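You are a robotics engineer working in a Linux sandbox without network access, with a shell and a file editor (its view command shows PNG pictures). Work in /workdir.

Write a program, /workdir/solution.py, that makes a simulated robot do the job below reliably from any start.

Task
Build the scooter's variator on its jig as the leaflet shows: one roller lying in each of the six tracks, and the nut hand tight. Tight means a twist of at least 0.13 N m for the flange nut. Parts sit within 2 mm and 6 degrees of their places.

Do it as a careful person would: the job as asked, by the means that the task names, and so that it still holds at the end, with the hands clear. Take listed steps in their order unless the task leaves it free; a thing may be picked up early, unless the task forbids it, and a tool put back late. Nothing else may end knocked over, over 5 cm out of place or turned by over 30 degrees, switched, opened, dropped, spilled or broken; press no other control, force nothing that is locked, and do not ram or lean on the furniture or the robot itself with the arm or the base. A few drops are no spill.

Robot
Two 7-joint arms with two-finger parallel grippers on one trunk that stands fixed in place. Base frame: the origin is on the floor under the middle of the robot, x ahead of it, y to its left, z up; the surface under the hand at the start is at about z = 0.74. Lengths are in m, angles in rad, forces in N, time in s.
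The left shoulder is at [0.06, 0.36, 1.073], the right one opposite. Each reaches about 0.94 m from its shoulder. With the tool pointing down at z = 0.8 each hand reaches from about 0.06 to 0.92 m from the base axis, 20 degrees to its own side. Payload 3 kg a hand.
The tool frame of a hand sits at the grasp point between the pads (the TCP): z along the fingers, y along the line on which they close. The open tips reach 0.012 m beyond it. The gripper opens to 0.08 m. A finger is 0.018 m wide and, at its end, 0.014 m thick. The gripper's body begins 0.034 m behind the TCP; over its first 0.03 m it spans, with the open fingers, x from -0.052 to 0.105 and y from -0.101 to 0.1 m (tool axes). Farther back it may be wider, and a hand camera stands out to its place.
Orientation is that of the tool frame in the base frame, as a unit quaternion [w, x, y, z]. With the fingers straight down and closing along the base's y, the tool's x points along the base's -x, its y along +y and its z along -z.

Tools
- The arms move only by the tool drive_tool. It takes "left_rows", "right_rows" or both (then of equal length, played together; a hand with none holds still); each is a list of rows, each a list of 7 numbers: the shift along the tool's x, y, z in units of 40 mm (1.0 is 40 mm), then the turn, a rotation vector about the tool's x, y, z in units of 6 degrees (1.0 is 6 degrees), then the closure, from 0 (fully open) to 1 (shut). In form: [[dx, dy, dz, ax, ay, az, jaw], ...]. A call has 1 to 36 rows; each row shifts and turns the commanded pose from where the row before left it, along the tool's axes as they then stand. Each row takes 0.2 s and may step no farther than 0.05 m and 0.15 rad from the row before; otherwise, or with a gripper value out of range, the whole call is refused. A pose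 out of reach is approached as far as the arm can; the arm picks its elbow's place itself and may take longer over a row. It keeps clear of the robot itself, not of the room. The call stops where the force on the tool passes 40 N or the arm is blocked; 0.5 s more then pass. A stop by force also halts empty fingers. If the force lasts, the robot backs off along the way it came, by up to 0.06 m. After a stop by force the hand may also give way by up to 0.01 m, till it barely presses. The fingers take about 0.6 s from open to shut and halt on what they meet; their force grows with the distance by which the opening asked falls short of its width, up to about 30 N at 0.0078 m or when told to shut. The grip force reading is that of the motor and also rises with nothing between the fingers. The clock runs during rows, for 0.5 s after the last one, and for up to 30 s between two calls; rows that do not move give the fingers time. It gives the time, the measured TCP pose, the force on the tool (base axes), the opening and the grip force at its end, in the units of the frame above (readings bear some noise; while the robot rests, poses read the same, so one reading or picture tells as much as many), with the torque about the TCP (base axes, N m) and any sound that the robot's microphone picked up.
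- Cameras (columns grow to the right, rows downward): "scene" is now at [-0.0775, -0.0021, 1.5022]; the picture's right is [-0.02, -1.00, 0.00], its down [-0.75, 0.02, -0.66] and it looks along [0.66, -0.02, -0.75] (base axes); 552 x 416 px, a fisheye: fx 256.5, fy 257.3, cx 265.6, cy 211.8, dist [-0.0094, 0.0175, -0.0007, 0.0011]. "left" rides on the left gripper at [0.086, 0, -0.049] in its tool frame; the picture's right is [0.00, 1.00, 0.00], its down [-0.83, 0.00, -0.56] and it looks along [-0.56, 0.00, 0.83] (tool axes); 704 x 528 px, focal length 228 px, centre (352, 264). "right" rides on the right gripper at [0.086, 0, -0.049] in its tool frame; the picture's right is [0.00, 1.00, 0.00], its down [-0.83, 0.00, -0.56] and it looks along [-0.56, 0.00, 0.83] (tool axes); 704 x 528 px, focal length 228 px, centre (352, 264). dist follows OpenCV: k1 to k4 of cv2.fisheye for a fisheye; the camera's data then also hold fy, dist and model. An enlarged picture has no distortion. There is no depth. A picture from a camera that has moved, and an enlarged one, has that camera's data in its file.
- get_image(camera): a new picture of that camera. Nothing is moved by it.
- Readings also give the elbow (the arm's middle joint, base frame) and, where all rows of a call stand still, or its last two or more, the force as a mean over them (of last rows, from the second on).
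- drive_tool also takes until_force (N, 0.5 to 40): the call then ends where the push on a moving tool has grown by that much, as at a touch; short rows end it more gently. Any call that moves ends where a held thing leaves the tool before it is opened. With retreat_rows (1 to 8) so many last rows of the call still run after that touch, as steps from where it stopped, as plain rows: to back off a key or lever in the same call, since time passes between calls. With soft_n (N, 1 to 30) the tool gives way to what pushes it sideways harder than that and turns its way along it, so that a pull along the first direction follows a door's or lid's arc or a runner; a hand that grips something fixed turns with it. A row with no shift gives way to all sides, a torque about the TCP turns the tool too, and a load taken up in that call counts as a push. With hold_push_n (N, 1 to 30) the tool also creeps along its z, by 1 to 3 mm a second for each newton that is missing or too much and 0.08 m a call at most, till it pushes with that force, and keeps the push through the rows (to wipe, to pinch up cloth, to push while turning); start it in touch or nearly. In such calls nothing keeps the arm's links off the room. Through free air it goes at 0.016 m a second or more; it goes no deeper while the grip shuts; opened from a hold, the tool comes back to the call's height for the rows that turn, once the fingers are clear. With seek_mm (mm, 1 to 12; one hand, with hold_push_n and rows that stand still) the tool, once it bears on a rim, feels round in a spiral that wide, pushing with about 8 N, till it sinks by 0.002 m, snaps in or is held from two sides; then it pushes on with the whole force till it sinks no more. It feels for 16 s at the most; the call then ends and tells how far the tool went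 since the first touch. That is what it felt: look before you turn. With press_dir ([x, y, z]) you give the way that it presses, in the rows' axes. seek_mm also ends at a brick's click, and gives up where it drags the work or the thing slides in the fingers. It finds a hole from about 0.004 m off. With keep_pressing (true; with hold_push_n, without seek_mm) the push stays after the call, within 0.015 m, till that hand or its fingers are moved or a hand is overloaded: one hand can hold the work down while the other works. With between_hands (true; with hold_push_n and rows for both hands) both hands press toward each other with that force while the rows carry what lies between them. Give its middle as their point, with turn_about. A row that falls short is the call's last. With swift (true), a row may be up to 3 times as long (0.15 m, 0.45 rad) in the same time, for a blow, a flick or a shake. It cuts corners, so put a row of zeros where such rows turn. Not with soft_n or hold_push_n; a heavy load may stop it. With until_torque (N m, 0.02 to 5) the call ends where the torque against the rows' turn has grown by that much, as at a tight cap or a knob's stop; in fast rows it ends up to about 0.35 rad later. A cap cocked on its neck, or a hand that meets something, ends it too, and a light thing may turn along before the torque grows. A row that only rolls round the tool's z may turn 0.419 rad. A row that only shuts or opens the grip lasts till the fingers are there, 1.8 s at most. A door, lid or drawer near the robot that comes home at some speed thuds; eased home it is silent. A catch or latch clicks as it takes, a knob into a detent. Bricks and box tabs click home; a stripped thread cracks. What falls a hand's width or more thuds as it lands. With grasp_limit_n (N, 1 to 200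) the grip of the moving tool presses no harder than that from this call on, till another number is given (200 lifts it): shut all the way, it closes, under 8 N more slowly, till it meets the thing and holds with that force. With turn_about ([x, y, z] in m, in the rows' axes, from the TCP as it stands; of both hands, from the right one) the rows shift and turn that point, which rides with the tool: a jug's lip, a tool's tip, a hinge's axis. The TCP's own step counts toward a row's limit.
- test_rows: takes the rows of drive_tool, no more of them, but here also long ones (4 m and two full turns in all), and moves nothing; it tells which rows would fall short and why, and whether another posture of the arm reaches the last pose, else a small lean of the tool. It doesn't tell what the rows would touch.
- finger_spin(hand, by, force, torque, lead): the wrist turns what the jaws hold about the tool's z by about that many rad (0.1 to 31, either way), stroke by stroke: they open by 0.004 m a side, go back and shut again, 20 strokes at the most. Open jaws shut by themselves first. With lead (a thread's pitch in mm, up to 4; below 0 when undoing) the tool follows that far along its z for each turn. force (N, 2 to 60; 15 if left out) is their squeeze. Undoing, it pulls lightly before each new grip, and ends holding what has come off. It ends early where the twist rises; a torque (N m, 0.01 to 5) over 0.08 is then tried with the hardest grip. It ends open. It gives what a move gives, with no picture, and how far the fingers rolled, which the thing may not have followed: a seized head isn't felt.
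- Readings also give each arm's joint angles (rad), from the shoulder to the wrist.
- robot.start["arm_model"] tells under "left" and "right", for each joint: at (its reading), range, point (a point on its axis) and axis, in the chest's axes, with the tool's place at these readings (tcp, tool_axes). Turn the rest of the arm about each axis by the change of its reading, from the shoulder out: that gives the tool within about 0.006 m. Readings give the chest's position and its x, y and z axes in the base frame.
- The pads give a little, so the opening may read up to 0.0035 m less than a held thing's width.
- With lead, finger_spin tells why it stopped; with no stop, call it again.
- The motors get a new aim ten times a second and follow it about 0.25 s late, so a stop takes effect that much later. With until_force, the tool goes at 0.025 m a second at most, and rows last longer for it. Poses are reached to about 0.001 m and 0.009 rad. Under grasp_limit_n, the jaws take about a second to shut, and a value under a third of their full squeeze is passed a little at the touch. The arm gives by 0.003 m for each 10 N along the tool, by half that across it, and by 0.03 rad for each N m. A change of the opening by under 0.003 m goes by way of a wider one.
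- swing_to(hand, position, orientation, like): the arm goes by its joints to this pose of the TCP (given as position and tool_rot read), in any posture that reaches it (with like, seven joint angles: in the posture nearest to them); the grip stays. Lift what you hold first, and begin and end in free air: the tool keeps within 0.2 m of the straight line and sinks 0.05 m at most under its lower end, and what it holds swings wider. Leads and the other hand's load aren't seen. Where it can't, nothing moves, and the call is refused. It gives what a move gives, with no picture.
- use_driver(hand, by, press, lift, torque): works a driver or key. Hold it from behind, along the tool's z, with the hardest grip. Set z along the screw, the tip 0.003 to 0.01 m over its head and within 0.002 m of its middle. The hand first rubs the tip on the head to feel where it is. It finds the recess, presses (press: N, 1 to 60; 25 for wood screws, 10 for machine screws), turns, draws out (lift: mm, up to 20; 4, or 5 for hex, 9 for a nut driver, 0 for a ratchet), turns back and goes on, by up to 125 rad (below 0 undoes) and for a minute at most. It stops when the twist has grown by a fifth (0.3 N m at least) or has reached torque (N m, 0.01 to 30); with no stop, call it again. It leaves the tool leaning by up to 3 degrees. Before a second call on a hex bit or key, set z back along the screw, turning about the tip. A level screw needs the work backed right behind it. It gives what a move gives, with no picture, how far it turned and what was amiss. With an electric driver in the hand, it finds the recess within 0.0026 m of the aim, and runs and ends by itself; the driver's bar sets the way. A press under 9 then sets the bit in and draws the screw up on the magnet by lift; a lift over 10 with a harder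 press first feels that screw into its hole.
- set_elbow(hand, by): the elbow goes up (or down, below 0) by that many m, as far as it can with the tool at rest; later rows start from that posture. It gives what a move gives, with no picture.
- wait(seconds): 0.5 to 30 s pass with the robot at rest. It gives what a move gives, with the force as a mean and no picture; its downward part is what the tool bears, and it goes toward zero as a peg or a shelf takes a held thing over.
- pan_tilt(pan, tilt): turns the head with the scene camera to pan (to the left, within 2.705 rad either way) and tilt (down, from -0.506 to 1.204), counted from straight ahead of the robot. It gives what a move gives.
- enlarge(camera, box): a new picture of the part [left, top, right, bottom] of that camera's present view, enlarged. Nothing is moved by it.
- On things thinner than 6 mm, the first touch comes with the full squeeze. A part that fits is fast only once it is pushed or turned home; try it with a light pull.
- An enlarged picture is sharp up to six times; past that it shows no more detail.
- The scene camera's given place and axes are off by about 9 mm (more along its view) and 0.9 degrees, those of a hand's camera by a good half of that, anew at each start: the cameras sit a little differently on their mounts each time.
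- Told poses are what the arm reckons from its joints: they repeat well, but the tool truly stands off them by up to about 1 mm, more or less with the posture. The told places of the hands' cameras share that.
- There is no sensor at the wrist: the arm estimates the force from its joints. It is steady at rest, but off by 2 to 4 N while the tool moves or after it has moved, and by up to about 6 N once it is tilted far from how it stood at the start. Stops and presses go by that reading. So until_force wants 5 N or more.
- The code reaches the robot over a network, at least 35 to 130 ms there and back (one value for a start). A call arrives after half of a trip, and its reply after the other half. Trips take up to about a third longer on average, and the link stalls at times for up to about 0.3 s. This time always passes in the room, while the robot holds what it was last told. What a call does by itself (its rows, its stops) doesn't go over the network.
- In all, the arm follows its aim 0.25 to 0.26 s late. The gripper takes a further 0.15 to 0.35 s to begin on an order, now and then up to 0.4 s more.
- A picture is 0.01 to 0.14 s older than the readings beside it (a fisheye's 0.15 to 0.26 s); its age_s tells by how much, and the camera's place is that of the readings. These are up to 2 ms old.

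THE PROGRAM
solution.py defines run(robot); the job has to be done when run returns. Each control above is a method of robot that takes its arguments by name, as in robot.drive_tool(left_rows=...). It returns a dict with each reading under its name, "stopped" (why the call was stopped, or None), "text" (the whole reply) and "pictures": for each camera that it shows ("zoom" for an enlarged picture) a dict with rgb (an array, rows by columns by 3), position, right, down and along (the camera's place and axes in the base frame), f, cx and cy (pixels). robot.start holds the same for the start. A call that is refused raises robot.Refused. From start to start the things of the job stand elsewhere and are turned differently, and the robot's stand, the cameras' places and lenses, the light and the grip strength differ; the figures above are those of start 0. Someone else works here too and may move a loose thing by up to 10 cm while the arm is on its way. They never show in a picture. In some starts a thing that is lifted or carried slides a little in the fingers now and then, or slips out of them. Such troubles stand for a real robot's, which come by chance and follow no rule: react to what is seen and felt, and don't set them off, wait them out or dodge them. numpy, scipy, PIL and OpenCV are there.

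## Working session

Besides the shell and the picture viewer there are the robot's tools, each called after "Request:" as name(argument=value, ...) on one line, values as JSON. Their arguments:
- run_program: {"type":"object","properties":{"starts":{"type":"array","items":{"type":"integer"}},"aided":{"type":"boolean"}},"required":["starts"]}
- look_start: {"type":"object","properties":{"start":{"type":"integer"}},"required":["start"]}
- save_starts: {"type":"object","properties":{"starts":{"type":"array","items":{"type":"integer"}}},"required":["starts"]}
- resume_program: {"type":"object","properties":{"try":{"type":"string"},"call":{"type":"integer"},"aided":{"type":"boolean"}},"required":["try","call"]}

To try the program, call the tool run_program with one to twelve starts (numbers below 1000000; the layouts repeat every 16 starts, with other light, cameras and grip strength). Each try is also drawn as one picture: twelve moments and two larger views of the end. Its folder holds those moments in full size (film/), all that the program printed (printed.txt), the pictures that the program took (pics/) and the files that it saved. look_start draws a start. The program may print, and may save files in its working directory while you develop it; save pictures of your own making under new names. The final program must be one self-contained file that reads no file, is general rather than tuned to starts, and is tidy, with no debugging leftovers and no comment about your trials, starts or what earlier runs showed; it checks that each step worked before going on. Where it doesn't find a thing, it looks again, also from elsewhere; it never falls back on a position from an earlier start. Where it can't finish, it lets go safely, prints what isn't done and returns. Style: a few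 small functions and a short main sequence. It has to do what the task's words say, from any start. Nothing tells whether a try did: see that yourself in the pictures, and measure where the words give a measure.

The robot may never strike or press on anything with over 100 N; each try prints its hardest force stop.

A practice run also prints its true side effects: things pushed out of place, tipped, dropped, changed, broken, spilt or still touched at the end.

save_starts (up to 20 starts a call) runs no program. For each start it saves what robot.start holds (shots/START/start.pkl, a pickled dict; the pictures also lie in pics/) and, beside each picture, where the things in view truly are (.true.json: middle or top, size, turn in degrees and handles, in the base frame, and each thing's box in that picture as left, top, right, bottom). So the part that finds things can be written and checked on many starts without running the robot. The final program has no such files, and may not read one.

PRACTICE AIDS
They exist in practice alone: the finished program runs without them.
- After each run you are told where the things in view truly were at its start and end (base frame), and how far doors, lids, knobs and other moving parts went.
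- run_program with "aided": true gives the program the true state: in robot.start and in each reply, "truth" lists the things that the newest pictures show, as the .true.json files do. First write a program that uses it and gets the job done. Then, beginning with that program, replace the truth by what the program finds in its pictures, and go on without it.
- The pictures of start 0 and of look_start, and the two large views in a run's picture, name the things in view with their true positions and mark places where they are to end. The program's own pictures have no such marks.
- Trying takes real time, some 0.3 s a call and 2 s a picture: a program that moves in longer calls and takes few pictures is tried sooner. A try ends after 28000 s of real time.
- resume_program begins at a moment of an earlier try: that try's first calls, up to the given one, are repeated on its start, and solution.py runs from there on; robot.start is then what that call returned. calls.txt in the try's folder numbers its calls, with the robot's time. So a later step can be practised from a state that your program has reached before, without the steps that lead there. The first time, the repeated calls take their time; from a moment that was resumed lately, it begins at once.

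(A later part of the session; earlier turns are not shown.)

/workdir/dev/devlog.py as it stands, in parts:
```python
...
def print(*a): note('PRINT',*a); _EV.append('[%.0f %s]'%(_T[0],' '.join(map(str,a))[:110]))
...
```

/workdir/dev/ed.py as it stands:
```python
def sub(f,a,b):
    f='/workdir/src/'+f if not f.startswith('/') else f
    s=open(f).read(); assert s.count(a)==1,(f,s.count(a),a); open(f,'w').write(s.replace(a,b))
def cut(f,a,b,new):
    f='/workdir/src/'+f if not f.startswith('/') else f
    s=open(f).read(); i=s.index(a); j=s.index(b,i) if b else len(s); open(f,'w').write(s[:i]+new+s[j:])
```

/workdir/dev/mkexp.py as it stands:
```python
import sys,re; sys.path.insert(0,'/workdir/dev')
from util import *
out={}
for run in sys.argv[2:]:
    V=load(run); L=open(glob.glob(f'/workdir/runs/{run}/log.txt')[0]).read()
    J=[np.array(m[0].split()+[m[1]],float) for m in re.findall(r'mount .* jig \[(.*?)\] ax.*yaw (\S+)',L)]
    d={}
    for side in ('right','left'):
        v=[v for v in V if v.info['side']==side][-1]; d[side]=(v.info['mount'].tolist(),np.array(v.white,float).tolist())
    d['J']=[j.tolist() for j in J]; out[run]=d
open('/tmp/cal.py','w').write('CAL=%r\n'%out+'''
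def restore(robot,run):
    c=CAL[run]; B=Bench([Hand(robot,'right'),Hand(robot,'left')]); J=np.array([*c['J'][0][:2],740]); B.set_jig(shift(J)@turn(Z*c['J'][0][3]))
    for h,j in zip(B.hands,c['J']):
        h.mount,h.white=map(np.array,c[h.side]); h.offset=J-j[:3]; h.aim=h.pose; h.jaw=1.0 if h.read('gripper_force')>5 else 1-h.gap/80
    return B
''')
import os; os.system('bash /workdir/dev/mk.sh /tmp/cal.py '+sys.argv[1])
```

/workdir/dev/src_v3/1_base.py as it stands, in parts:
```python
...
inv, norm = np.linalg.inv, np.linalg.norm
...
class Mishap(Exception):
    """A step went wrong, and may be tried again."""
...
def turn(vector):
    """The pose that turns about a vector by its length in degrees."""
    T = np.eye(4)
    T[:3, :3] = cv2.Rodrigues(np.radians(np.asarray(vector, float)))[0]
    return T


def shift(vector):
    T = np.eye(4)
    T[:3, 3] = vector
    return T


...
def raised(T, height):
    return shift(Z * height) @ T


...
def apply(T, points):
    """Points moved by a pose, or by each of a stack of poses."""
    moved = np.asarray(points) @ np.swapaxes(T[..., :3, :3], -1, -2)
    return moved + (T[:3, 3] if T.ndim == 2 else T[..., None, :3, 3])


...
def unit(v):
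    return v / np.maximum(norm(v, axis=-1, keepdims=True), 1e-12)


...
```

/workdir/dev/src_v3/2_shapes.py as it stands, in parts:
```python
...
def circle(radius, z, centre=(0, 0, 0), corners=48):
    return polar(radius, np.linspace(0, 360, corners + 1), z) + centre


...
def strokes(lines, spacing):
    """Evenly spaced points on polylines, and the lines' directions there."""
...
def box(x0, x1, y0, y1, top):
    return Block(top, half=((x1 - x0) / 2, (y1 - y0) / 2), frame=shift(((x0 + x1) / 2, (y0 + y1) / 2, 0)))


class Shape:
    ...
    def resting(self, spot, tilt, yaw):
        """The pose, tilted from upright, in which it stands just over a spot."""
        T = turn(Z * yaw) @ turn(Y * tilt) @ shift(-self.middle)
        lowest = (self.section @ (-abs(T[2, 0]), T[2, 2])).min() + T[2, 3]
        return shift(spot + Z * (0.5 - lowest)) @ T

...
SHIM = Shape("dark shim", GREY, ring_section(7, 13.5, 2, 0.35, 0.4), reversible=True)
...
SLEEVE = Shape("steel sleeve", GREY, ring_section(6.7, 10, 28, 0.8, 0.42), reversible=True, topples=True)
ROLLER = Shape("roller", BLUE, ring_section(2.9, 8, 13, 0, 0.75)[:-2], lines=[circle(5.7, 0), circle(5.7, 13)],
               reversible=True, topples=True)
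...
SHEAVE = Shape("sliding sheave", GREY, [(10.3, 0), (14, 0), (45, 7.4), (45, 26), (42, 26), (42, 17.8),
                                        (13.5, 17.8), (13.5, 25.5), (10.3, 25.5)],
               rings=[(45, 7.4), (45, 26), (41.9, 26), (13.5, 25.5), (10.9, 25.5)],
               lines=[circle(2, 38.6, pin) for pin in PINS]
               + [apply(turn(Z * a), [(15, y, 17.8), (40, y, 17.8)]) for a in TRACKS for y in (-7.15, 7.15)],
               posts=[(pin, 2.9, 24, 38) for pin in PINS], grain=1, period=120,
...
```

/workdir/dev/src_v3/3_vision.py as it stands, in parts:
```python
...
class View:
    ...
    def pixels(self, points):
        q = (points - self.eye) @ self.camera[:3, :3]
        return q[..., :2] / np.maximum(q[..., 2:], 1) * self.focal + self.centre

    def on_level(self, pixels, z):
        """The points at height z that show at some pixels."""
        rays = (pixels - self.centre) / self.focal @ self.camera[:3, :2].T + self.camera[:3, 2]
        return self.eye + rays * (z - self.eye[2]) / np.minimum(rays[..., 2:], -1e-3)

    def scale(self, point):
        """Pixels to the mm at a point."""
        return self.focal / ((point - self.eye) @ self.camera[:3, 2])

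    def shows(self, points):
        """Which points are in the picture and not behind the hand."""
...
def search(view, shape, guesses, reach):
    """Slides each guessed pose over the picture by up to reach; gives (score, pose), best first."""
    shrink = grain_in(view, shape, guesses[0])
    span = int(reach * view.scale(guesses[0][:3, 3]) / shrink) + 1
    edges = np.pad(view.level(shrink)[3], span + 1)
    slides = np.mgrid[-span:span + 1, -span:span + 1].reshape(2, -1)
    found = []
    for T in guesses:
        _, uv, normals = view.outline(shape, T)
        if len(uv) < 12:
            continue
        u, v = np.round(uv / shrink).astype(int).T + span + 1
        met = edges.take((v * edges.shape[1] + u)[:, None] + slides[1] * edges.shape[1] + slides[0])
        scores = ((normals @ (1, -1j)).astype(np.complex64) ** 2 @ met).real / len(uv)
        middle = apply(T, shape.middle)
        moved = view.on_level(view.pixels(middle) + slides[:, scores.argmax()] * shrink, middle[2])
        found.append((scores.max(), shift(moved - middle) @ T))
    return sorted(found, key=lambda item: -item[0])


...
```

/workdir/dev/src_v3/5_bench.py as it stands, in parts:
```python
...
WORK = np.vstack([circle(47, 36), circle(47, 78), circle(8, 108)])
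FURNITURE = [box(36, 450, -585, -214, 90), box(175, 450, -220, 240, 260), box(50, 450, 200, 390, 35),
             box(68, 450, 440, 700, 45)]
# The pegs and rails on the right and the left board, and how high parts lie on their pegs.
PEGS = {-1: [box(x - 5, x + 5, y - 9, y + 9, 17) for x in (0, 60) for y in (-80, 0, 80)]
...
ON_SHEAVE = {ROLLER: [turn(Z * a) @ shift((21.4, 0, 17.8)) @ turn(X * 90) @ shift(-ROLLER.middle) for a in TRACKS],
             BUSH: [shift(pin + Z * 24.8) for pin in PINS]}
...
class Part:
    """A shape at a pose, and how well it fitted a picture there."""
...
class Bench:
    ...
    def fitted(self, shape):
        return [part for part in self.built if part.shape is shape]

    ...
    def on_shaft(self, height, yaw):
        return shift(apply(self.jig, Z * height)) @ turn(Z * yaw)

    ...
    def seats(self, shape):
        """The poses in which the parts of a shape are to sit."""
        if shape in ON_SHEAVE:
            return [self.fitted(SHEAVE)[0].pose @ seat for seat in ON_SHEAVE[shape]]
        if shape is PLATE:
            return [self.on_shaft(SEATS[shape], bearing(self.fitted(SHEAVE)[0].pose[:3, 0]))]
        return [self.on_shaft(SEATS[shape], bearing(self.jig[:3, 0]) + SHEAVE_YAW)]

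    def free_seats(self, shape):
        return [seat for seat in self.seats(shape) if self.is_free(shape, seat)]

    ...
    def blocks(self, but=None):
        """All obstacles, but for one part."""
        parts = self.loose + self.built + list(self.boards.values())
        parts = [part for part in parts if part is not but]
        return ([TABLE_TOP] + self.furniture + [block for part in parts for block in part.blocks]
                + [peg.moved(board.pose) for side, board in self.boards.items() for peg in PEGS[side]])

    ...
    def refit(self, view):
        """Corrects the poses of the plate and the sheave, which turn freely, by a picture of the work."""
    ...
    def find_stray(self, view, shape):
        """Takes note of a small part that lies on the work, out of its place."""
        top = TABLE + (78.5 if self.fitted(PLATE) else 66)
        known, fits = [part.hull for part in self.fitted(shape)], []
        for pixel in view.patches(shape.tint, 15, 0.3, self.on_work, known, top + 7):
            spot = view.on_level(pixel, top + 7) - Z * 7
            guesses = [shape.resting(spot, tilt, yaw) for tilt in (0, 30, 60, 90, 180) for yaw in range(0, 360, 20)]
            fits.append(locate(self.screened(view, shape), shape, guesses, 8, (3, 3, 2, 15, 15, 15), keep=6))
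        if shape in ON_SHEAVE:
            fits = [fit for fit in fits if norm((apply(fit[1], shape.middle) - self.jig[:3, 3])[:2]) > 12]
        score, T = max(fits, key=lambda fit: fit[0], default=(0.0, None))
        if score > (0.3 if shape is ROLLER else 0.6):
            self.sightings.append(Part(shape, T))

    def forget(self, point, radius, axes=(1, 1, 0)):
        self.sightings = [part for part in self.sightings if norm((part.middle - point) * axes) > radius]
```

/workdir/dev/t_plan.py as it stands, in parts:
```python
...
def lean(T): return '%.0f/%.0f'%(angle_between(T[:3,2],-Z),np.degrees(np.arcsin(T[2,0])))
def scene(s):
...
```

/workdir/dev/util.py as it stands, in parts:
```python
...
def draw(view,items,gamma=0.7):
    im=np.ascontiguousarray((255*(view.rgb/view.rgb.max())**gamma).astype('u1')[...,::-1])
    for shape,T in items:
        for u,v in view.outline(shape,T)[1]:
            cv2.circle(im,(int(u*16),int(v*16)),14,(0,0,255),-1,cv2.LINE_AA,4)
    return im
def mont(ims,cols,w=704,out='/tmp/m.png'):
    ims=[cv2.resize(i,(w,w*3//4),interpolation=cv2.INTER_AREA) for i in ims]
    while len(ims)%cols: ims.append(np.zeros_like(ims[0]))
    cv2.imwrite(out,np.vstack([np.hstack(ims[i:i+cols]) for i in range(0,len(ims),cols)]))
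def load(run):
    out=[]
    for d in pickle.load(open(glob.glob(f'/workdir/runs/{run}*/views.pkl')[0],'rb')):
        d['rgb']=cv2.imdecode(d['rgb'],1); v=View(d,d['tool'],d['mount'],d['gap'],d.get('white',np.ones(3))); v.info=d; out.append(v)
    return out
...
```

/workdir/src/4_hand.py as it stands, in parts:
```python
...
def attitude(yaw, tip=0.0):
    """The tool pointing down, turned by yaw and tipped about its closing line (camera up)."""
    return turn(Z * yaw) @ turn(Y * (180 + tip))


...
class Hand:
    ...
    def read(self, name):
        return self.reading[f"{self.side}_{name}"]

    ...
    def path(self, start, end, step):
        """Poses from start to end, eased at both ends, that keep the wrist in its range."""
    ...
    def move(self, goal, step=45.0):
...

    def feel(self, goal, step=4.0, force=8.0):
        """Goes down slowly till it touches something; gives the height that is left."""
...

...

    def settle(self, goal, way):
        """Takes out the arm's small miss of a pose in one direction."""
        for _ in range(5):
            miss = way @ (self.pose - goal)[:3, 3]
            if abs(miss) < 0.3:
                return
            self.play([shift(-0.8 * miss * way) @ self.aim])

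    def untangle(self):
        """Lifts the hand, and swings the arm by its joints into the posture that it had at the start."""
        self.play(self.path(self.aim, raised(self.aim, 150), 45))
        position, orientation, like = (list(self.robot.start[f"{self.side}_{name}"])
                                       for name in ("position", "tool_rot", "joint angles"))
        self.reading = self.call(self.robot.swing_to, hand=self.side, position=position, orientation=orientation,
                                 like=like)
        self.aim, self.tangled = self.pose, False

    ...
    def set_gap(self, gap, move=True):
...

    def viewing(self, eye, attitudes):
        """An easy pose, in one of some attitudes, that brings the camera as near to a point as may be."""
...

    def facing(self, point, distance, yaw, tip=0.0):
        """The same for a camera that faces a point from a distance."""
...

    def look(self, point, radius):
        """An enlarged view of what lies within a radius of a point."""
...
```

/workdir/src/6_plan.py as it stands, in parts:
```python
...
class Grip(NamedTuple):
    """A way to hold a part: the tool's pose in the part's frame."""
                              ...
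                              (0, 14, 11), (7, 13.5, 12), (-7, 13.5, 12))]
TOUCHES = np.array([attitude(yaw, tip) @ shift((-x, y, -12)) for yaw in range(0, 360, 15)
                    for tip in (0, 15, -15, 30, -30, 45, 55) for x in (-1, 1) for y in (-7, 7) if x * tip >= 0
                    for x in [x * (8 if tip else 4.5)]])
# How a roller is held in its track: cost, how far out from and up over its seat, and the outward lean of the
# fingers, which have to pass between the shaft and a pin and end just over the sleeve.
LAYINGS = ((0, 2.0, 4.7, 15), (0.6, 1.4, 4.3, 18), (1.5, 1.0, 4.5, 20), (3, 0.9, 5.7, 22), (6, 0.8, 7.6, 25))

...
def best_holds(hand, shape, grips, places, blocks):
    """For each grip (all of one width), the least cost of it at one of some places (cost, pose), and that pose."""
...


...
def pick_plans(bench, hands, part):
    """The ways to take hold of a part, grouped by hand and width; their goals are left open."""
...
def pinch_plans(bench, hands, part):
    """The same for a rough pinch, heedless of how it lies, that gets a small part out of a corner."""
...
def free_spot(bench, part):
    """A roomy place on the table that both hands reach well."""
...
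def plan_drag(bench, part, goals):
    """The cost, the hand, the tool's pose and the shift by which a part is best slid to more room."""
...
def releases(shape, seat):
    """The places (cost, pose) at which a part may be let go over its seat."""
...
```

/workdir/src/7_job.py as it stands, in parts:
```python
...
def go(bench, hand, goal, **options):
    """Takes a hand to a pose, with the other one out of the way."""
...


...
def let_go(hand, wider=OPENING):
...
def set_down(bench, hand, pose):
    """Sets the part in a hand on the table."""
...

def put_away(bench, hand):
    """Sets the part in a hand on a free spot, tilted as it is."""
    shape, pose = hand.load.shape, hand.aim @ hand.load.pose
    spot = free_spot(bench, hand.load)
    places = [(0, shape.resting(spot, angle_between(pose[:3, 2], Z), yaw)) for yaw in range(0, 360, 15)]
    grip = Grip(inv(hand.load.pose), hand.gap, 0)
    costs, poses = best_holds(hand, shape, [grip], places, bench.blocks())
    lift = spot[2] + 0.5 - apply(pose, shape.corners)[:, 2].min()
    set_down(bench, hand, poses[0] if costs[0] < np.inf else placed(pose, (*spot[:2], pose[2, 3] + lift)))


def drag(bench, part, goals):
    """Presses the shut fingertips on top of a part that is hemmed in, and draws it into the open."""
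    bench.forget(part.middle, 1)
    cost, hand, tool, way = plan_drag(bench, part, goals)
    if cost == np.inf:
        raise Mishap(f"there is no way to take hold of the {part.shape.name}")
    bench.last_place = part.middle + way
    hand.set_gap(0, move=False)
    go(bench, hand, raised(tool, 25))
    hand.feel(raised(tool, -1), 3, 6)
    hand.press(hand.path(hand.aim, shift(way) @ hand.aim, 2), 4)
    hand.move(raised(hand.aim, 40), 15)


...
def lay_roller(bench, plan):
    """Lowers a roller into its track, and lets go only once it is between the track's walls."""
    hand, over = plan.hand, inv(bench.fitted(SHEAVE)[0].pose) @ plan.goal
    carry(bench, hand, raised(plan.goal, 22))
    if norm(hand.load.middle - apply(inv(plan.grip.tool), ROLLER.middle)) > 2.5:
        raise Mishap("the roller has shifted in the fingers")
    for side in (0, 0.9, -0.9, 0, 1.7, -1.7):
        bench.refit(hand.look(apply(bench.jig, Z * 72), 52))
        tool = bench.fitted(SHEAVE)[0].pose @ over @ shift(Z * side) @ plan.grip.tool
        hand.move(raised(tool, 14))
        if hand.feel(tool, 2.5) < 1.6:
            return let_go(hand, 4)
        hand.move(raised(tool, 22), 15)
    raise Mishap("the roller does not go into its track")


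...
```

```bash
cd /workdir; cp -r src dev/src_v4; python3 - <<'E'
import sys; sys.path.insert(0,'dev')
from ed import *
cut('6_plan.py','TOUCHES =','# How a roller is held','''TOUCHES = np.array([attitude(yaw, tip) @ shift((8 * np.sign(tip), y, -12)) for yaw in range(0, 360, 15)
                    for tip in (0, 15, -15, 30, -30, 38, 45, 55) for y in (-10, 0, 10)])
''')
sub('6_plan.py',"LAYINGS = ((0, 2.0, 4.7, 15), (0.6, 1.4, 4.3, 18), (1.5, 1.0, 4.5, 20), (3, 0.9, 5.7, 22), (6, 0.8, 7.6, 25))",
"LAYINGS = ((0, 2.0, 4.7, 15), (0.5, 1.4, 4.3, 18), (2, 1.0, 4.5, 20), (5, 0.9, 5.7, 22), (10, 0.8, 7.6, 25))")
cut('7_job.py','    for side in (0, 0.9, -0.9, 0, 1.7, -1.7):','    raise Mishap("the roller does not go into','''    slant, trim = Z + 0.15 * unit(plan.goal[:3, 0] * (1, 1, 0)), 0.0
    for side in (0, 0, 0.7, -0.7) * 2 + (1.3, -1.3):
        bench.refit(hand.look(apply(bench.jig, Z * 72), 52))
        tool = bench.fitted(SHEAVE)[0].pose @ over @ shift(Z * (side - trim)) @ plan.grip.tool
        hand.move(shift(14 * slant) @ tool)
        if hand.feel(tool, 2.5) < 1.3:
            return let_go(hand, 4)
        trim += 0.5 * ((hand.pose - tool)[:3, 3] @ plan.goal[:3, 2] - trim)
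        hand.move(shift(22 * slant) @ tool, 15)
''')
cut('4_hand.py','    def settle(self','    def untangle','')
# search: slide within a plane that the camera sees well
sub('3_vision.py','''        moved = view.on_level(view.pixels(middle) + slides[:, scores.argmax()] * shrink, middle[2])
        found.append((scores.max(), shift(moved - middle) @ T))
''','''        slide = view.camera[:3, :2] @ slides[:, scores.argmax()] * shrink / view.scale(middle)
        ray = unit(middle + slide - view.eye)
        found.append((scores.max(), shift(slide - ray * slide[2] / ray[2] if ray[2] < -0.4 else slide) @ T))
''')
# strays: never the middle of the work, and with their own score
sub('5_bench.py','''        if shape in ON_SHEAVE:
            fits = [fit for fit in fits if norm((apply(fit[1], shape.middle) - self.jig[:3, 3])[:2]) > 12]
''','''        fits = [fit for fit in fits if norm((apply(fit[1], shape.middle) - self.jig[:3, 3])[:2]) > 12]
''')
sub('5_bench.py','''            self.sightings.append(Part(shape, T))

    def forget''','''            self.sightings.append(Part(shape, T, score))

    def forget''')
cut('7_job.py','def put_away','def drag','''def put_away(bench, hand):
    """Sets the part in a hand on a free spot, as nearly at rest as the grip allows."""
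    shape, spot = hand.load.shape, free_spot(bench, hand.load)
    places = [(min(tilt, abs(tilt - 90) + 20 if len(shape.rests) > 1 else 180) / 3, shape.resting(spot, tilt, yaw))
              for tilt in range(0, 181, 15) for yaw in range(0, 360, 30)]
    _, poses = best_holds(hand, shape, [Grip(inv(hand.load.pose), hand.gap, 0)], places, bench.blocks())
    set_down(bench, hand, poses[0])


''')
E
python3 dev/t_drag.py 5 10 14 0
```

```text
import 0.7485718727111816 {'dark shim': 60, 'bright washer': 70, 'steel sleeve': 170, 'sliding sheave': 44, 'ramp plate': 328, 'guide bush': 637, 'flange nut': 400, 'pin': 55, 'roller': 180}
5 [  42.74 -207.3     7.91] inf None False None 0.728355884552002
10 [  44.83 -200.85    7.89] 2.6170757814039316 right 30/30 [ 0. 40.  0.] 0.27465105056762695
  after [(9, np.float64(2.7), 13)]
14 [  11.75 -330.98   19.96] 8.625714429341794 right 15/-15 [-34.64  20.     0.  ] 1.7218530178070068
  after [(8, np.float64(3.5), 13)]
```

```bash
cd /workdir; grep -n "look" runs/030_start101/log.txt | sed -n 92,102p; cat > /tmp/v.py <<'E'
import sys; sys.path.insert(0,'/workdir/dev')
from util import *
V=load('030_start101'); J=shift((714.35,-9.96,740))
import re
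L=open('/workdir/runs/028_start101/log.txt').read(); m=re.findall(r'mount .* jig \[(.*?)\] ax.*yaw (\S+)',L)[0]; J=J@turn(Z*float(m[1])); print(m)
ims=[]
for k in (96,99,102,1):
    v=V[k]; im=draw(v,[])
    for z in (0,30,60,90):
        P=apply(J,[(200,-217,z),(39,-217,z),(39,-400,z)]); uv=v.pixels(strokes([P],6)[0])
        for u,w in uv: cv2.circle(im,(int(u),int(w)),1,(0,255,0) if z in(0,90) else (0,0,255),-1)
    ims.append(im)
mont(ims,2)
E
python3 /tmp/v.py
```

```text
439: 517.1 c234    look 91 left regard [734.13   2.89 833.51] 16.40
442: 517.1 c235    look 92 left lay_roller [714.35  -9.96 812.  ] 52
447: 521.7 c239    look 93 left lay_roller [714.35  -9.96 812.  ] 52
452: 526.3 c243    look 94 left lay_roller [714.35  -9.96 812.  ] 52
457: 530.7 c247    look 95 left lay_roller [714.35  -9.96 812.  ] 52
464: 543.4 c253    look 96 left view_work [714.35  -9.96 812.  ] 52
496: 559.9 c256    look 97 right inspect [ 745.33 -219.09  759.99] 33.00
504: 570.3 c260    look 98 right scan [ 574.03 -194.36  740.  ] 125
505: 570.3 c261    look 99 right scan [ 724.03 -194.62  740.  ] 125
508: 576.7 c263    look 100 right view_work [714.35  -9.96 812.  ] 52
544: 596.5 c269    look 101 right scan [ 574.06 -176.    740.  ] 125
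('714.35  -9.96 739.04', '-0.1')
```

View /tmp/m.png

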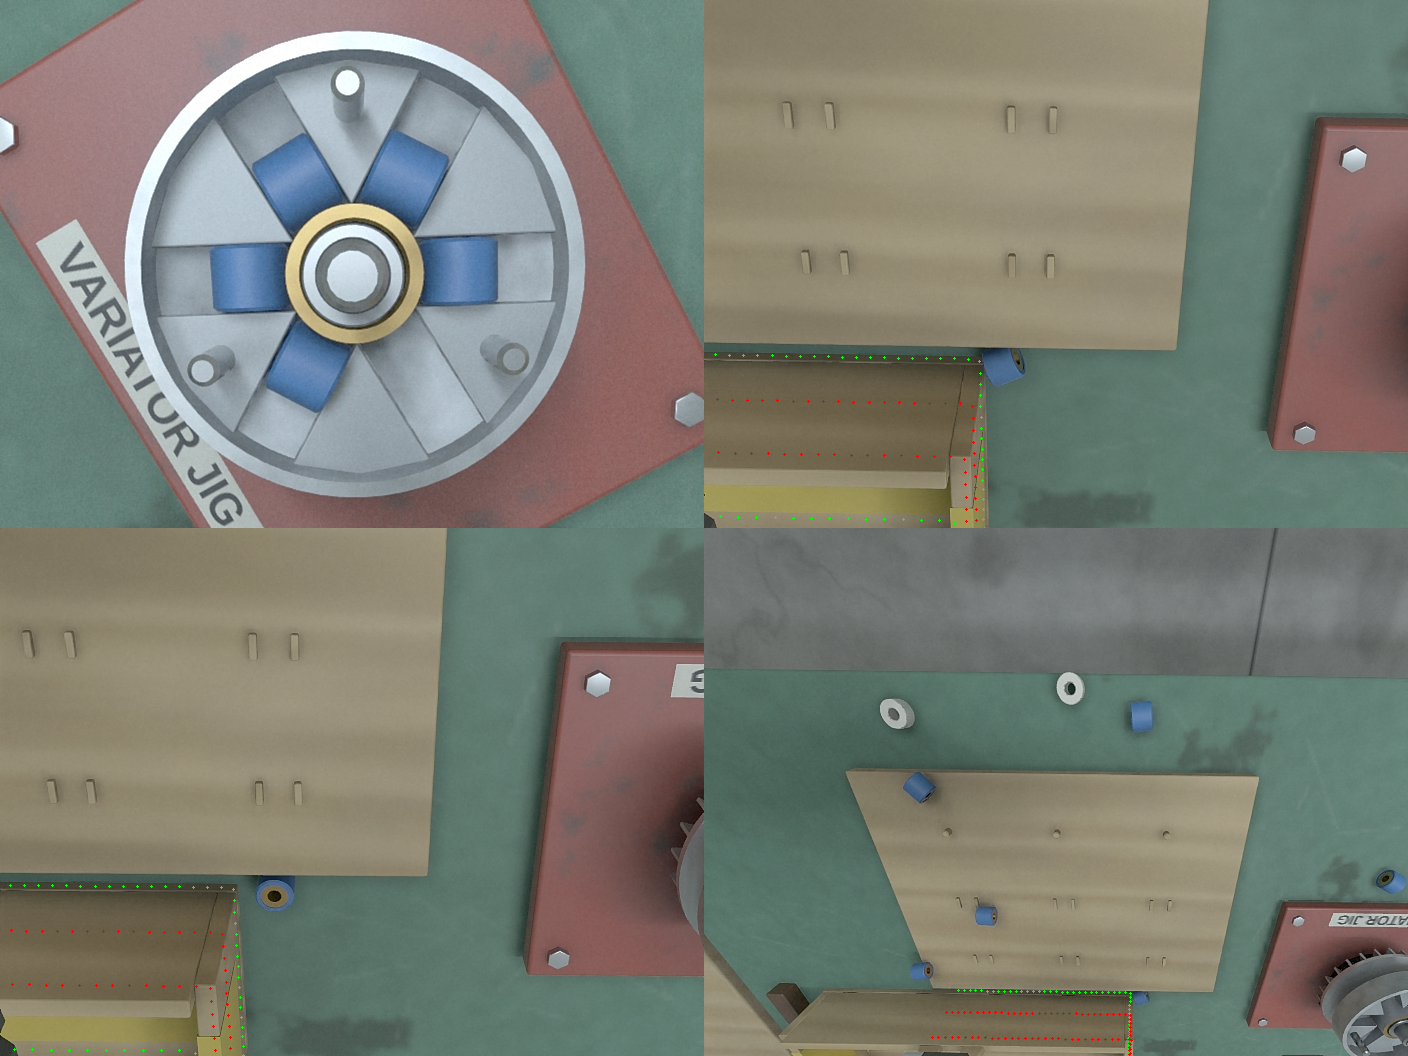

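```bash
cd /workdir; cat > /tmp/v.py <<'E'
import sys; sys.path.insert(0,'/workdir/dev')
from util import *
V=load('028_start101'); J=shift((714.35,-9.96,740))
ims=[]
for k,v in enumerate(V):
    P=apply(J,[(39,-217,60),(200,-217,60),(39,-330,60)])
    if v.shows(P).all(): print(k,v.info['by'],v.eye,v.focal)
def lines(v):
    im=draw(v,[])
    for z,c in ((0,(0,255,0)),(60,(0,0,255)),(70,(255,0,0)),(90,(0,255,255))):
        P=apply(J,[(260,-217,z),(39,-217,z),(39,-585,z)]); uv=v.pixels(strokes([P],8)[0])
        for u,w in uv: cv2.circle(im,(int(u),int(w)),1,c,-1)
    return im
im=cv2.imread('/workdir/shots/5/pics/000_scene.png')[60:240,290:530]
mont([lines(V[0]),lines(V[9]),lines(V[12]),im],2)
E
python3 /tmp/v.py
```

```text
0 find_jig [ 513.77  -99.92 1099.61] 227.5
```

View /tmp/m.png

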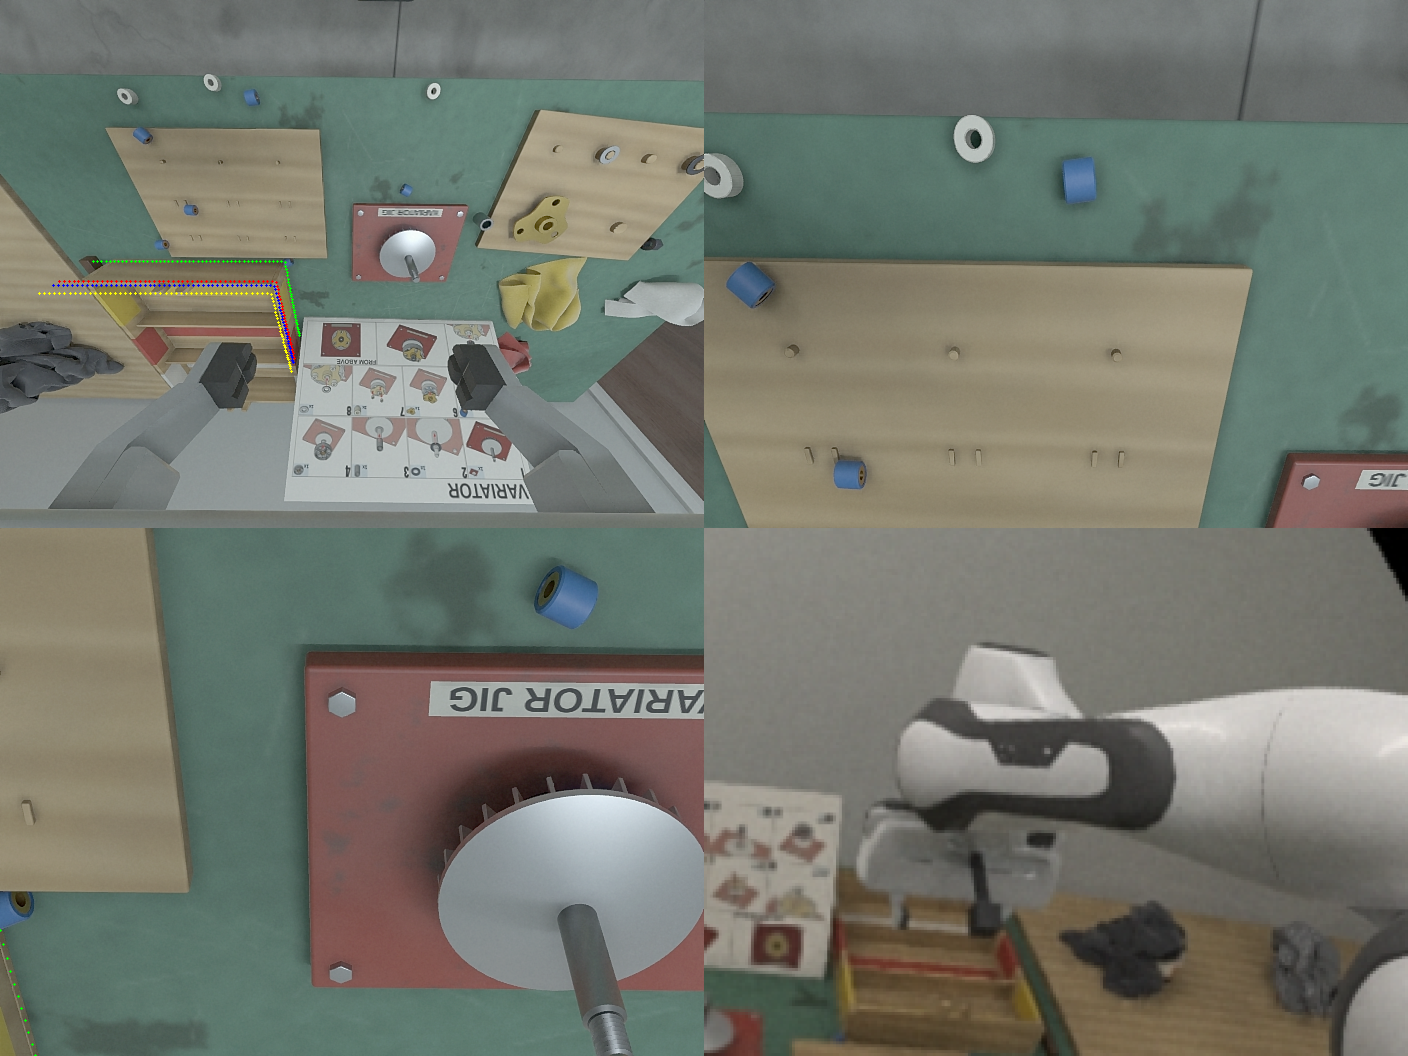

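```bash
cd /workdir; python3 - <<'E'
import sys; sys.path.insert(0,'dev')
from ed import *
cut('7_job.py','def put_away','def drag','''def put_away(bench, hand):
    """Sets the part in a hand on a free spot, as nearly at rest as the grip allows."""
    shape, spot = hand.load.shape, free_spot(bench, hand.load) + Z * 8
    places = [(min(tilt, abs(tilt - 90) + 20 if len(shape.rests) > 1 else 180) / 3, shape.resting(spot, tilt, yaw))
              for tilt in range(0, 181, 15) for yaw in range(0, 360, 30)]
    _, poses = best_holds(hand, shape, [Grip(inv(hand.load.pose), hand.gap, 0)], places, bench.blocks())
    set_down(bench, hand, raised(poses[0], -8))


''')
E
cat > dev/x8.py <<'E'
def body(robot):
    B=restore(robot,'028_start101'); h=B.hands[0]
    B.built=[Part(SHIM,B.on_shaft(47,0)),Part(SLEEVE,B.on_shaft(49,0)),Part(SHEAVE,B.on_shaft(49.2,62))]
    h.set_gap(80,move=False)
    P=apply(B.jig,(90,-240,50))
    for yaw,tip,d,p in ((90,-20,200,P),(45,-15,220,P),(0,0,250,P-Y*120),(0,25,230,P),(-60,-10,230,P-Y*250)):
        T=h.facing(p,d,yaw+180*0,tip); 
        T=h.viewing(p-d*(attitude(yaw if yaw<=0 else -yaw,tip)@h.mount)[:3,2],[attitude(yaw if yaw<=0 else -yaw,tip)])
        go(B,h,T,land=False); h.look(p,170)
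E
python3 dev/mkexp.py dev/x8.py 028_start101
```

```text
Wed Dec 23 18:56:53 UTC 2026
```

Request:
resume_program(try="028_start101", call=103)

```text
start 101: the program ran to its end; ended at 190 s after 11 calls; force stops 0; side effects: none; picture: runs/031_start101/film.png
truly, at the start (base frame, m): dark shim middle [0.576, 0.369, 0.763], turned -95.0 degrees; steel sleeve middle [0.664, 0.109, 0.754], turned -98.0 degrees; sliding sheave middle [0.566, 0.456, 0.759], turned 163.0 degrees; ramp plate middle [0.658, 0.197, 0.77], turned -95.0 degrees; bright washer middle [0.565, 0.239, 0.763], turned -95.0 degrees; roller weight middle [0.618, -0.02, 0.748], turned -26.0 degrees; roller weight middle [0.549, -0.372, 0.76], turned -48.0 degrees; roller weight middle [0.648, -0.349, 0.76], turned 177.0 degrees; roller weight middle [0.75, -0.216, 0.748], turned -153.0 degrees; roller weight middle [0.507, -0.226, 0.748], turned 8.0 degrees; roller weight middle [0.71, -0.422, 0.76], turned 6.0 degrees; guide bush middle [0.493, -0.269, 0.747], turned 57.0 degrees; guide bush middle [0.499, -0.005, 0.747], turned -47.0 degrees; guide bush middle [0.507, -0.378, 0.747], turned -116.0 degrees; flange nut middle [0.705, 0.414, 0.75], turned 176.0 degrees; roller board middle [0.64, -0.285, 0.749], turned -90.0 degrees
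truly, at the end (base frame, m): steel sleeve middle [0.715, -0.01, 0.803], turned -85.0 degrees; sliding sheave middle [0.715, -0.01, 0.808], turned 152.0 degrees; ramp plate middle [0.658, 0.197, 0.77], turned -95.0 degrees; roller weight middle [0.618, -0.02, 0.748], turned -26.0 degrees; roller weight middle [0.648, -0.349, 0.76], turned 177.0 degrees; roller weight middle [0.75, -0.216, 0.748], turned -153.0 degrees; roller weight middle [0.71, -0.422, 0.76], turned 6.0 degrees; cloth tote middle [0.95, -0.385, 0.786], turned -90.0 degrees; roller board middle [0.64, -0.285, 0.749], turned -90.0 degrees; keeper bar middle [0.95, -0.582, 0.749], turned -90.0 degrees; sheave board middle [0.627, 0.264, 0.753], turned -95.0 degrees
sim 190 real 24 cpu 1
```

```bash
cd /workdir; cat > /tmp/v.py <<'E'
import sys; sys.path.insert(0,'/workdir/dev')
from util import *
V=load('031_start101'); J=shift((714.35,-9.96,740))
def lines(v):
    im=draw(v,[])
    for z,c in ((0,(0,255,0)),(60,(0,0,255)),(70,(255,0,0)),(90,(0,255,255))):
        P=apply(J,[(260,-217,z),(39,-217,z),(39,-585,z)]); uv=v.pixels(strokes([P],10)[0])
        for u,w in uv: cv2.circle(im,(int(u),int(w)),1,c,-1)
    return im[::-1,::-1]
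mont([lines(v) for v in V[:2]+V[3:5]],2)
E
python3 /tmp/v.py
```

```text
(no output)
```

View /tmp/m.png

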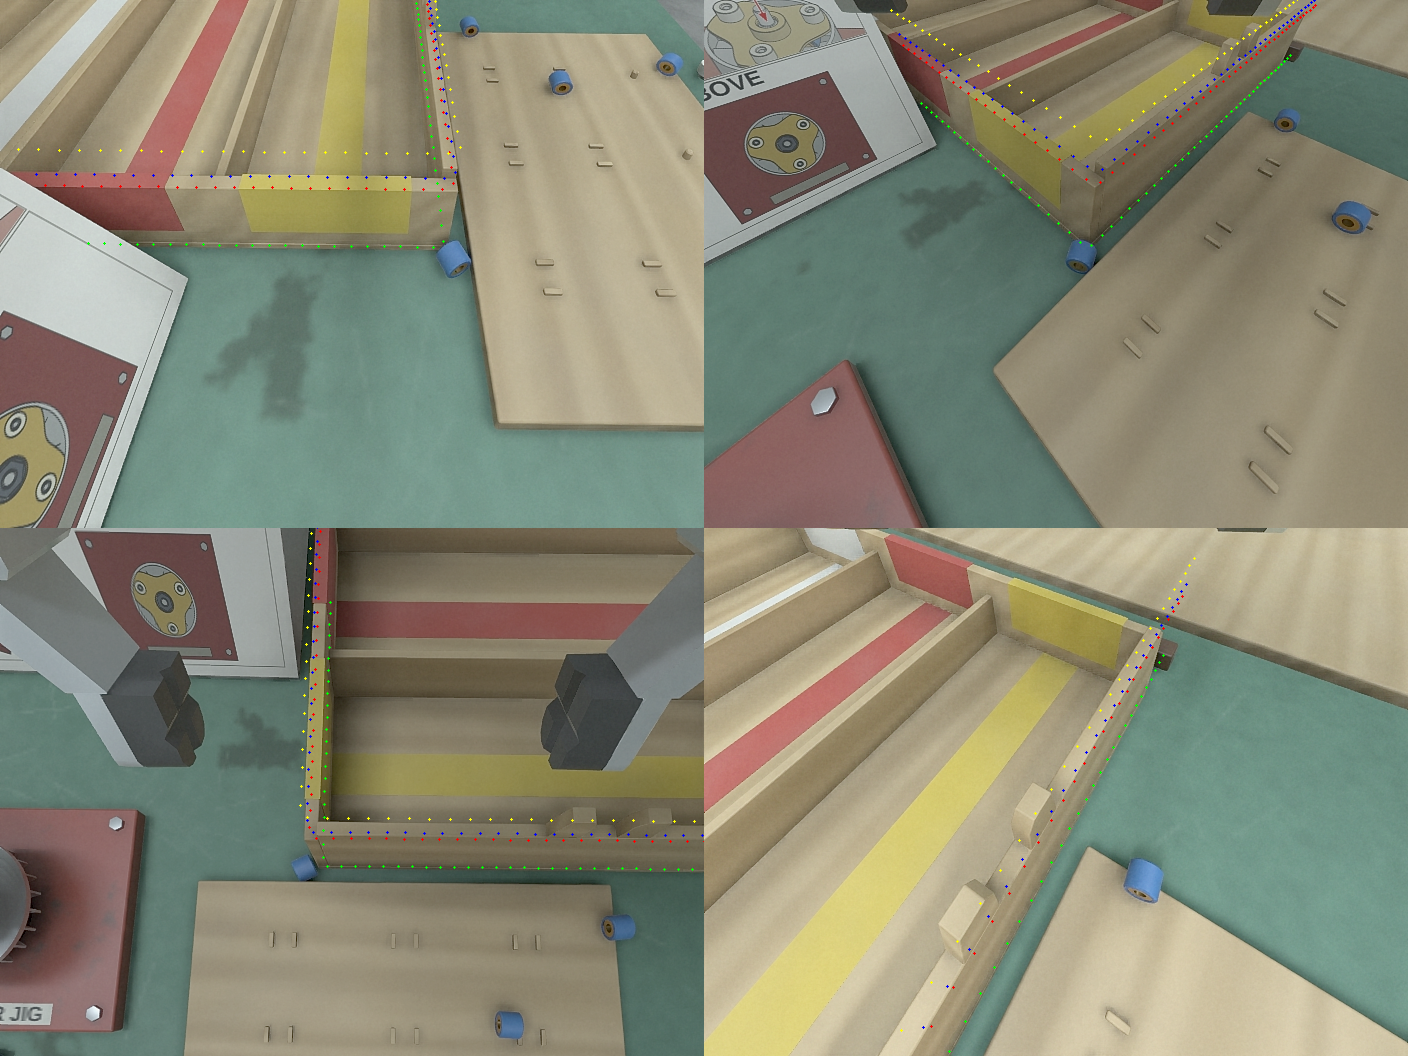

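```bash
cd /workdir; cat > /tmp/v.py <<'E'
import sys; sys.path.insert(0,'/workdir/dev')
from util import *
V=load('031_start101'); J=shift((714.35,-9.96,740))
def ray(k,u,v):
    w=V[k]; p=np.array([703-u,527-v],float); d=(p-w.centre)/w.focal@w.camera[:3,:2].T+w.camera[:3,2]; return w.eye,unit(d)
def tri(*obs):
    A=np.zeros((3,3));b=np.zeros(3)
    for o in obs:
        e,d=ray(*o); M=np.eye(3)-np.outer(d,d); A+=M;b+=M@e
    p=np.linalg.solve(A,b); return apply(inv(J),p),[norm(np.cross(p-ray(*o)[0],ray(*o)[1])).round(1) for o in obs]
print('end wall top corner',tri((0,457,190),(1,1101-704,187),(3,306,838-528)))
print('foot corner',tri((0,441,246),(1,1089-704,240),(3,325,866-528)))
print('lug1 top near-left',tri((3,571,822-528),(4,968-704,934-528)))
print('lug2 top near-right',tri((3,672,823-528),(4,1051-704,790-528)))
for u,v in((571,822),(596,823),(648,823),(672,823),(550,836)): print(apply(inv(J),V[3].on_level(np.array([703-u,527-(v-528)],float),740+92)))
ims=[cv2.resize(draw(V[k],[])[::-1,::-1][y:y+132,x:x+176],None,fx=4,fy=4,interpolation=cv2.INTER_CUBIC) for k,x,y in((0,350,150),(1,320,150),(3,240,240),(4,200,240))]
mont(ims,2)
E
python3 /tmp/v.py; grep -h -o "cloth tote middle [^;]*" -r runs/0[12]*/printed.txt runs/0[12]*/*.txt 2>/dev/null | sort | uniq -c | head; python3 - <<'E'
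import json,glob
for s in range(16):
    d={}
    for f in glob.glob(f'/workdir/shots/{s}/pics/*.true.json'):
        for t in json.load(open(f))['things']:
            if 'tote' in t['name'] or 'jig' in t['name']: d[t['name']]=(t['centre'],t['size'],t['yaw'])
    print(s,d)
E
```

```text
end wall top corner (array([  36.99, -216.4 ,   61.21]), [np.float64(1.0), np.float64(1.9), np.float64(1.2)])
foot corner (array([  39.97, -219.28,    0.31]), [np.float64(2.0), np.float64(2.6), np.float64(1.6)])
lug1 top near-left (array([  38.86, -352.91,   84.99]), [np.float64(0.7), np.float64(0.7)])
lug2 top near-right (array([  38.44, -400.61,   88.56]), [np.float64(0.3), np.float64(0.3)])
[  36.84 -349.14   92.  ]
[  36.44 -361.21   92.  ]
[  36.68 -386.4    92.  ]
[  36.78 -398.02   92.  ]
[  29.67 -338.53   92.  ]
0 {}
1 {}
2 {}
3 {}
4 {}
5 {}
6 {}
7 {}
8 {}
9 {}
10 {}
11 {}
12 {}
13 {}
14 {}
15 {}
```

View /tmp/m.png

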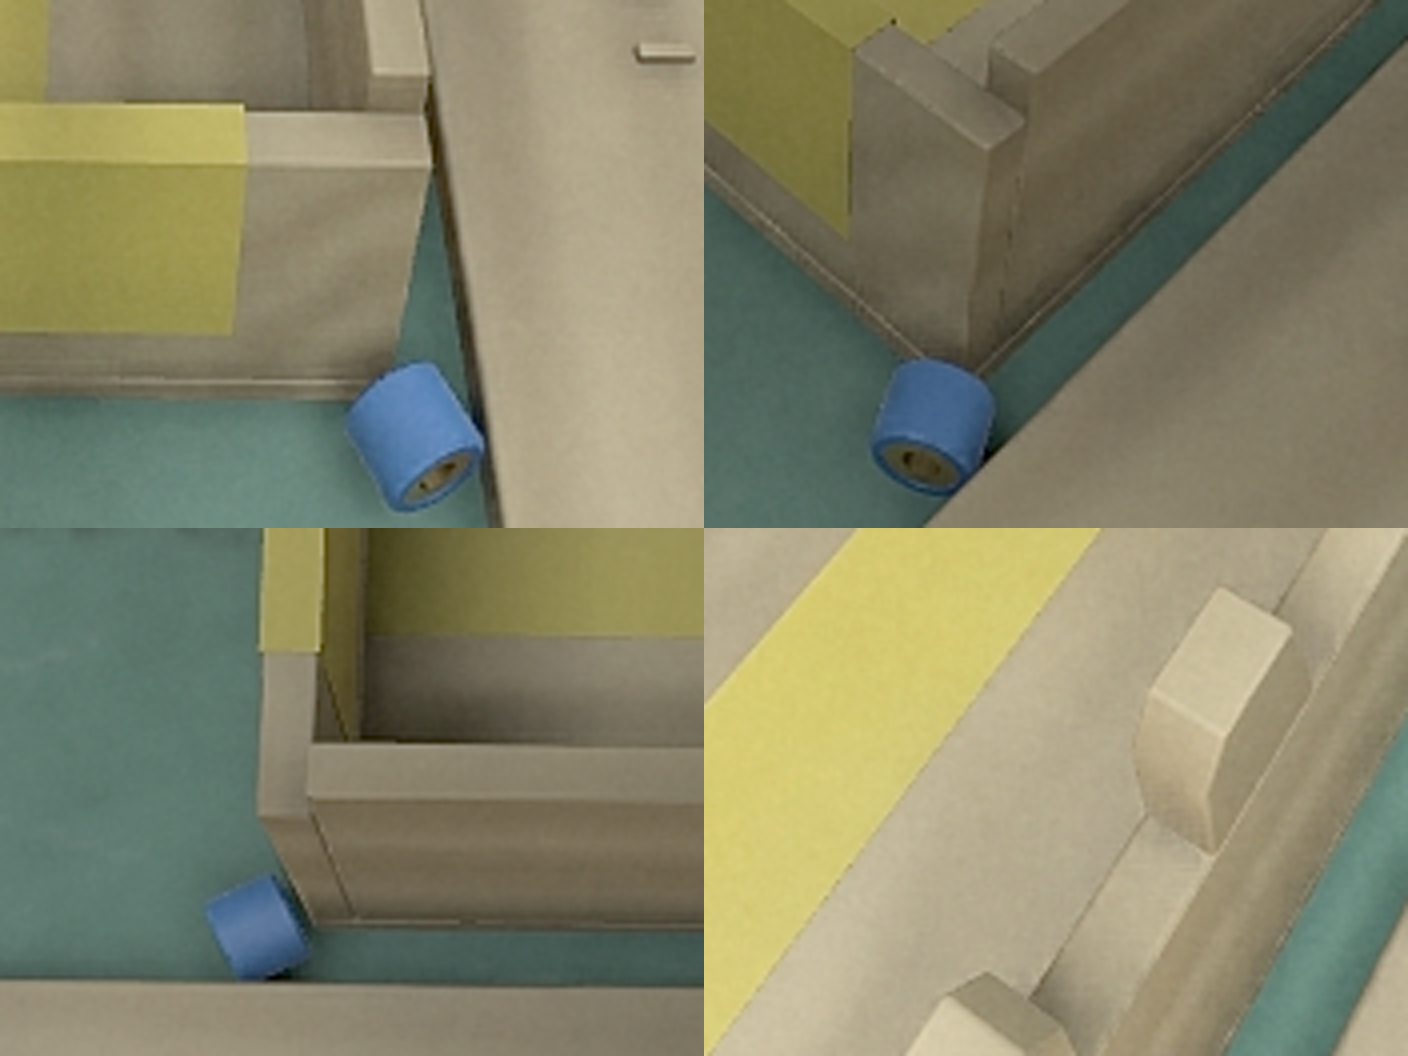

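```bash
cd /workdir; python3 - <<'E'
import sys; sys.path.insert(0,'dev')
from ed import *
cut('5_bench.py','FURNITURE =','# The pegs and rails','''FURNITURE = [box(37, 450, -585, -215, 62), box(37, 60, -585, -223, 72), box(37, 55, -415, -335, 94),
             box(175, 450, -220, 240, 260), box(50, 450, 200, 390, 35), box(68, 450, 440, 700, 45)]
''')
E
cat > dev/t_drag2.py <<'E'
import sys; sys.path.insert(0,'/workdir/dev')
from t_plan import *
for s,spot,tilt,yaw in ((5,(35.4,-206),90,117),(5,(42.7,-207.3),90,106),(5,(34,-198),0,0),(10,(44.8,-201),90,70),(10,(34,-230),90,90),(10,(60,-206),90,0),(10,(60,-206),0,0)):
    B=scene(s); B.forget(apply(B.jig,(40,-205,0)),20); B.built=[Part(SHEAVE,B.on_shaft(49.2,62))]
    p=Part(ROLLER,ROLLER.resting(apply(B.jig,(*spot,-.5)),tilt,yaw)); goals=[g for seat in B.free_seats(ROLLER) for g in releases(ROLLER,seat)]
    t=time.time(); c,h,T,w=plan_drag(B,p,goals)
    print(s,spot,tilt,'picks',[(len(x),round(min(y.cost for y in x),1),x[0].grip.width) for x in pick_plans(B,B.hands,p)+pinch_plans(B,B.hands,p)],'drag',c,h and h.side,T is not None and (lean(T),T[:3,2],apply(inv(T),p.middle+Z*8)),w,time.time()-t)
E
python3 dev/t_drag2.py
```

```text
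import 0.732832670211792 {'dark shim': 60, 'bright washer': 70, 'steel sleeve': 170, 'sliding sheave': 44, 'ramp plate': 328, 'guide bush': 637, 'flange nut': 400, 'pin': 55, 'roller': 180}
5 (35.4, -206) 90 picks [] drag inf None False None 1.6505300998687744
5 (42.7, -207.3) 90 picks [] drag inf None False None 1.2417540550231934
5 (34, -198) 0 picks [] drag 27.348749435620736 right ('15/15', array([ 0.22, -0.13, -0.97]), array([-7.61, 10.  , 10.55])) [10.35 38.64  0.  ] 1.4341208934783936
10 (44.8, -201) 90 picks [] drag 1.4254144491935472 right ('30/30', array([ 0.43, -0.25, -0.87]), array([-7.95, 10.  , 11.91])) [ 0. 40.  0.] 0.4212608337402344
10 (34, -230) 90 picks [] drag inf None False None 0.264721155166626
10 (60, -206) 90 picks [] drag inf None False None 0.41889214515686035
10 (60, -206) 0 picks [] drag inf None False None 0.6023461818695068
```

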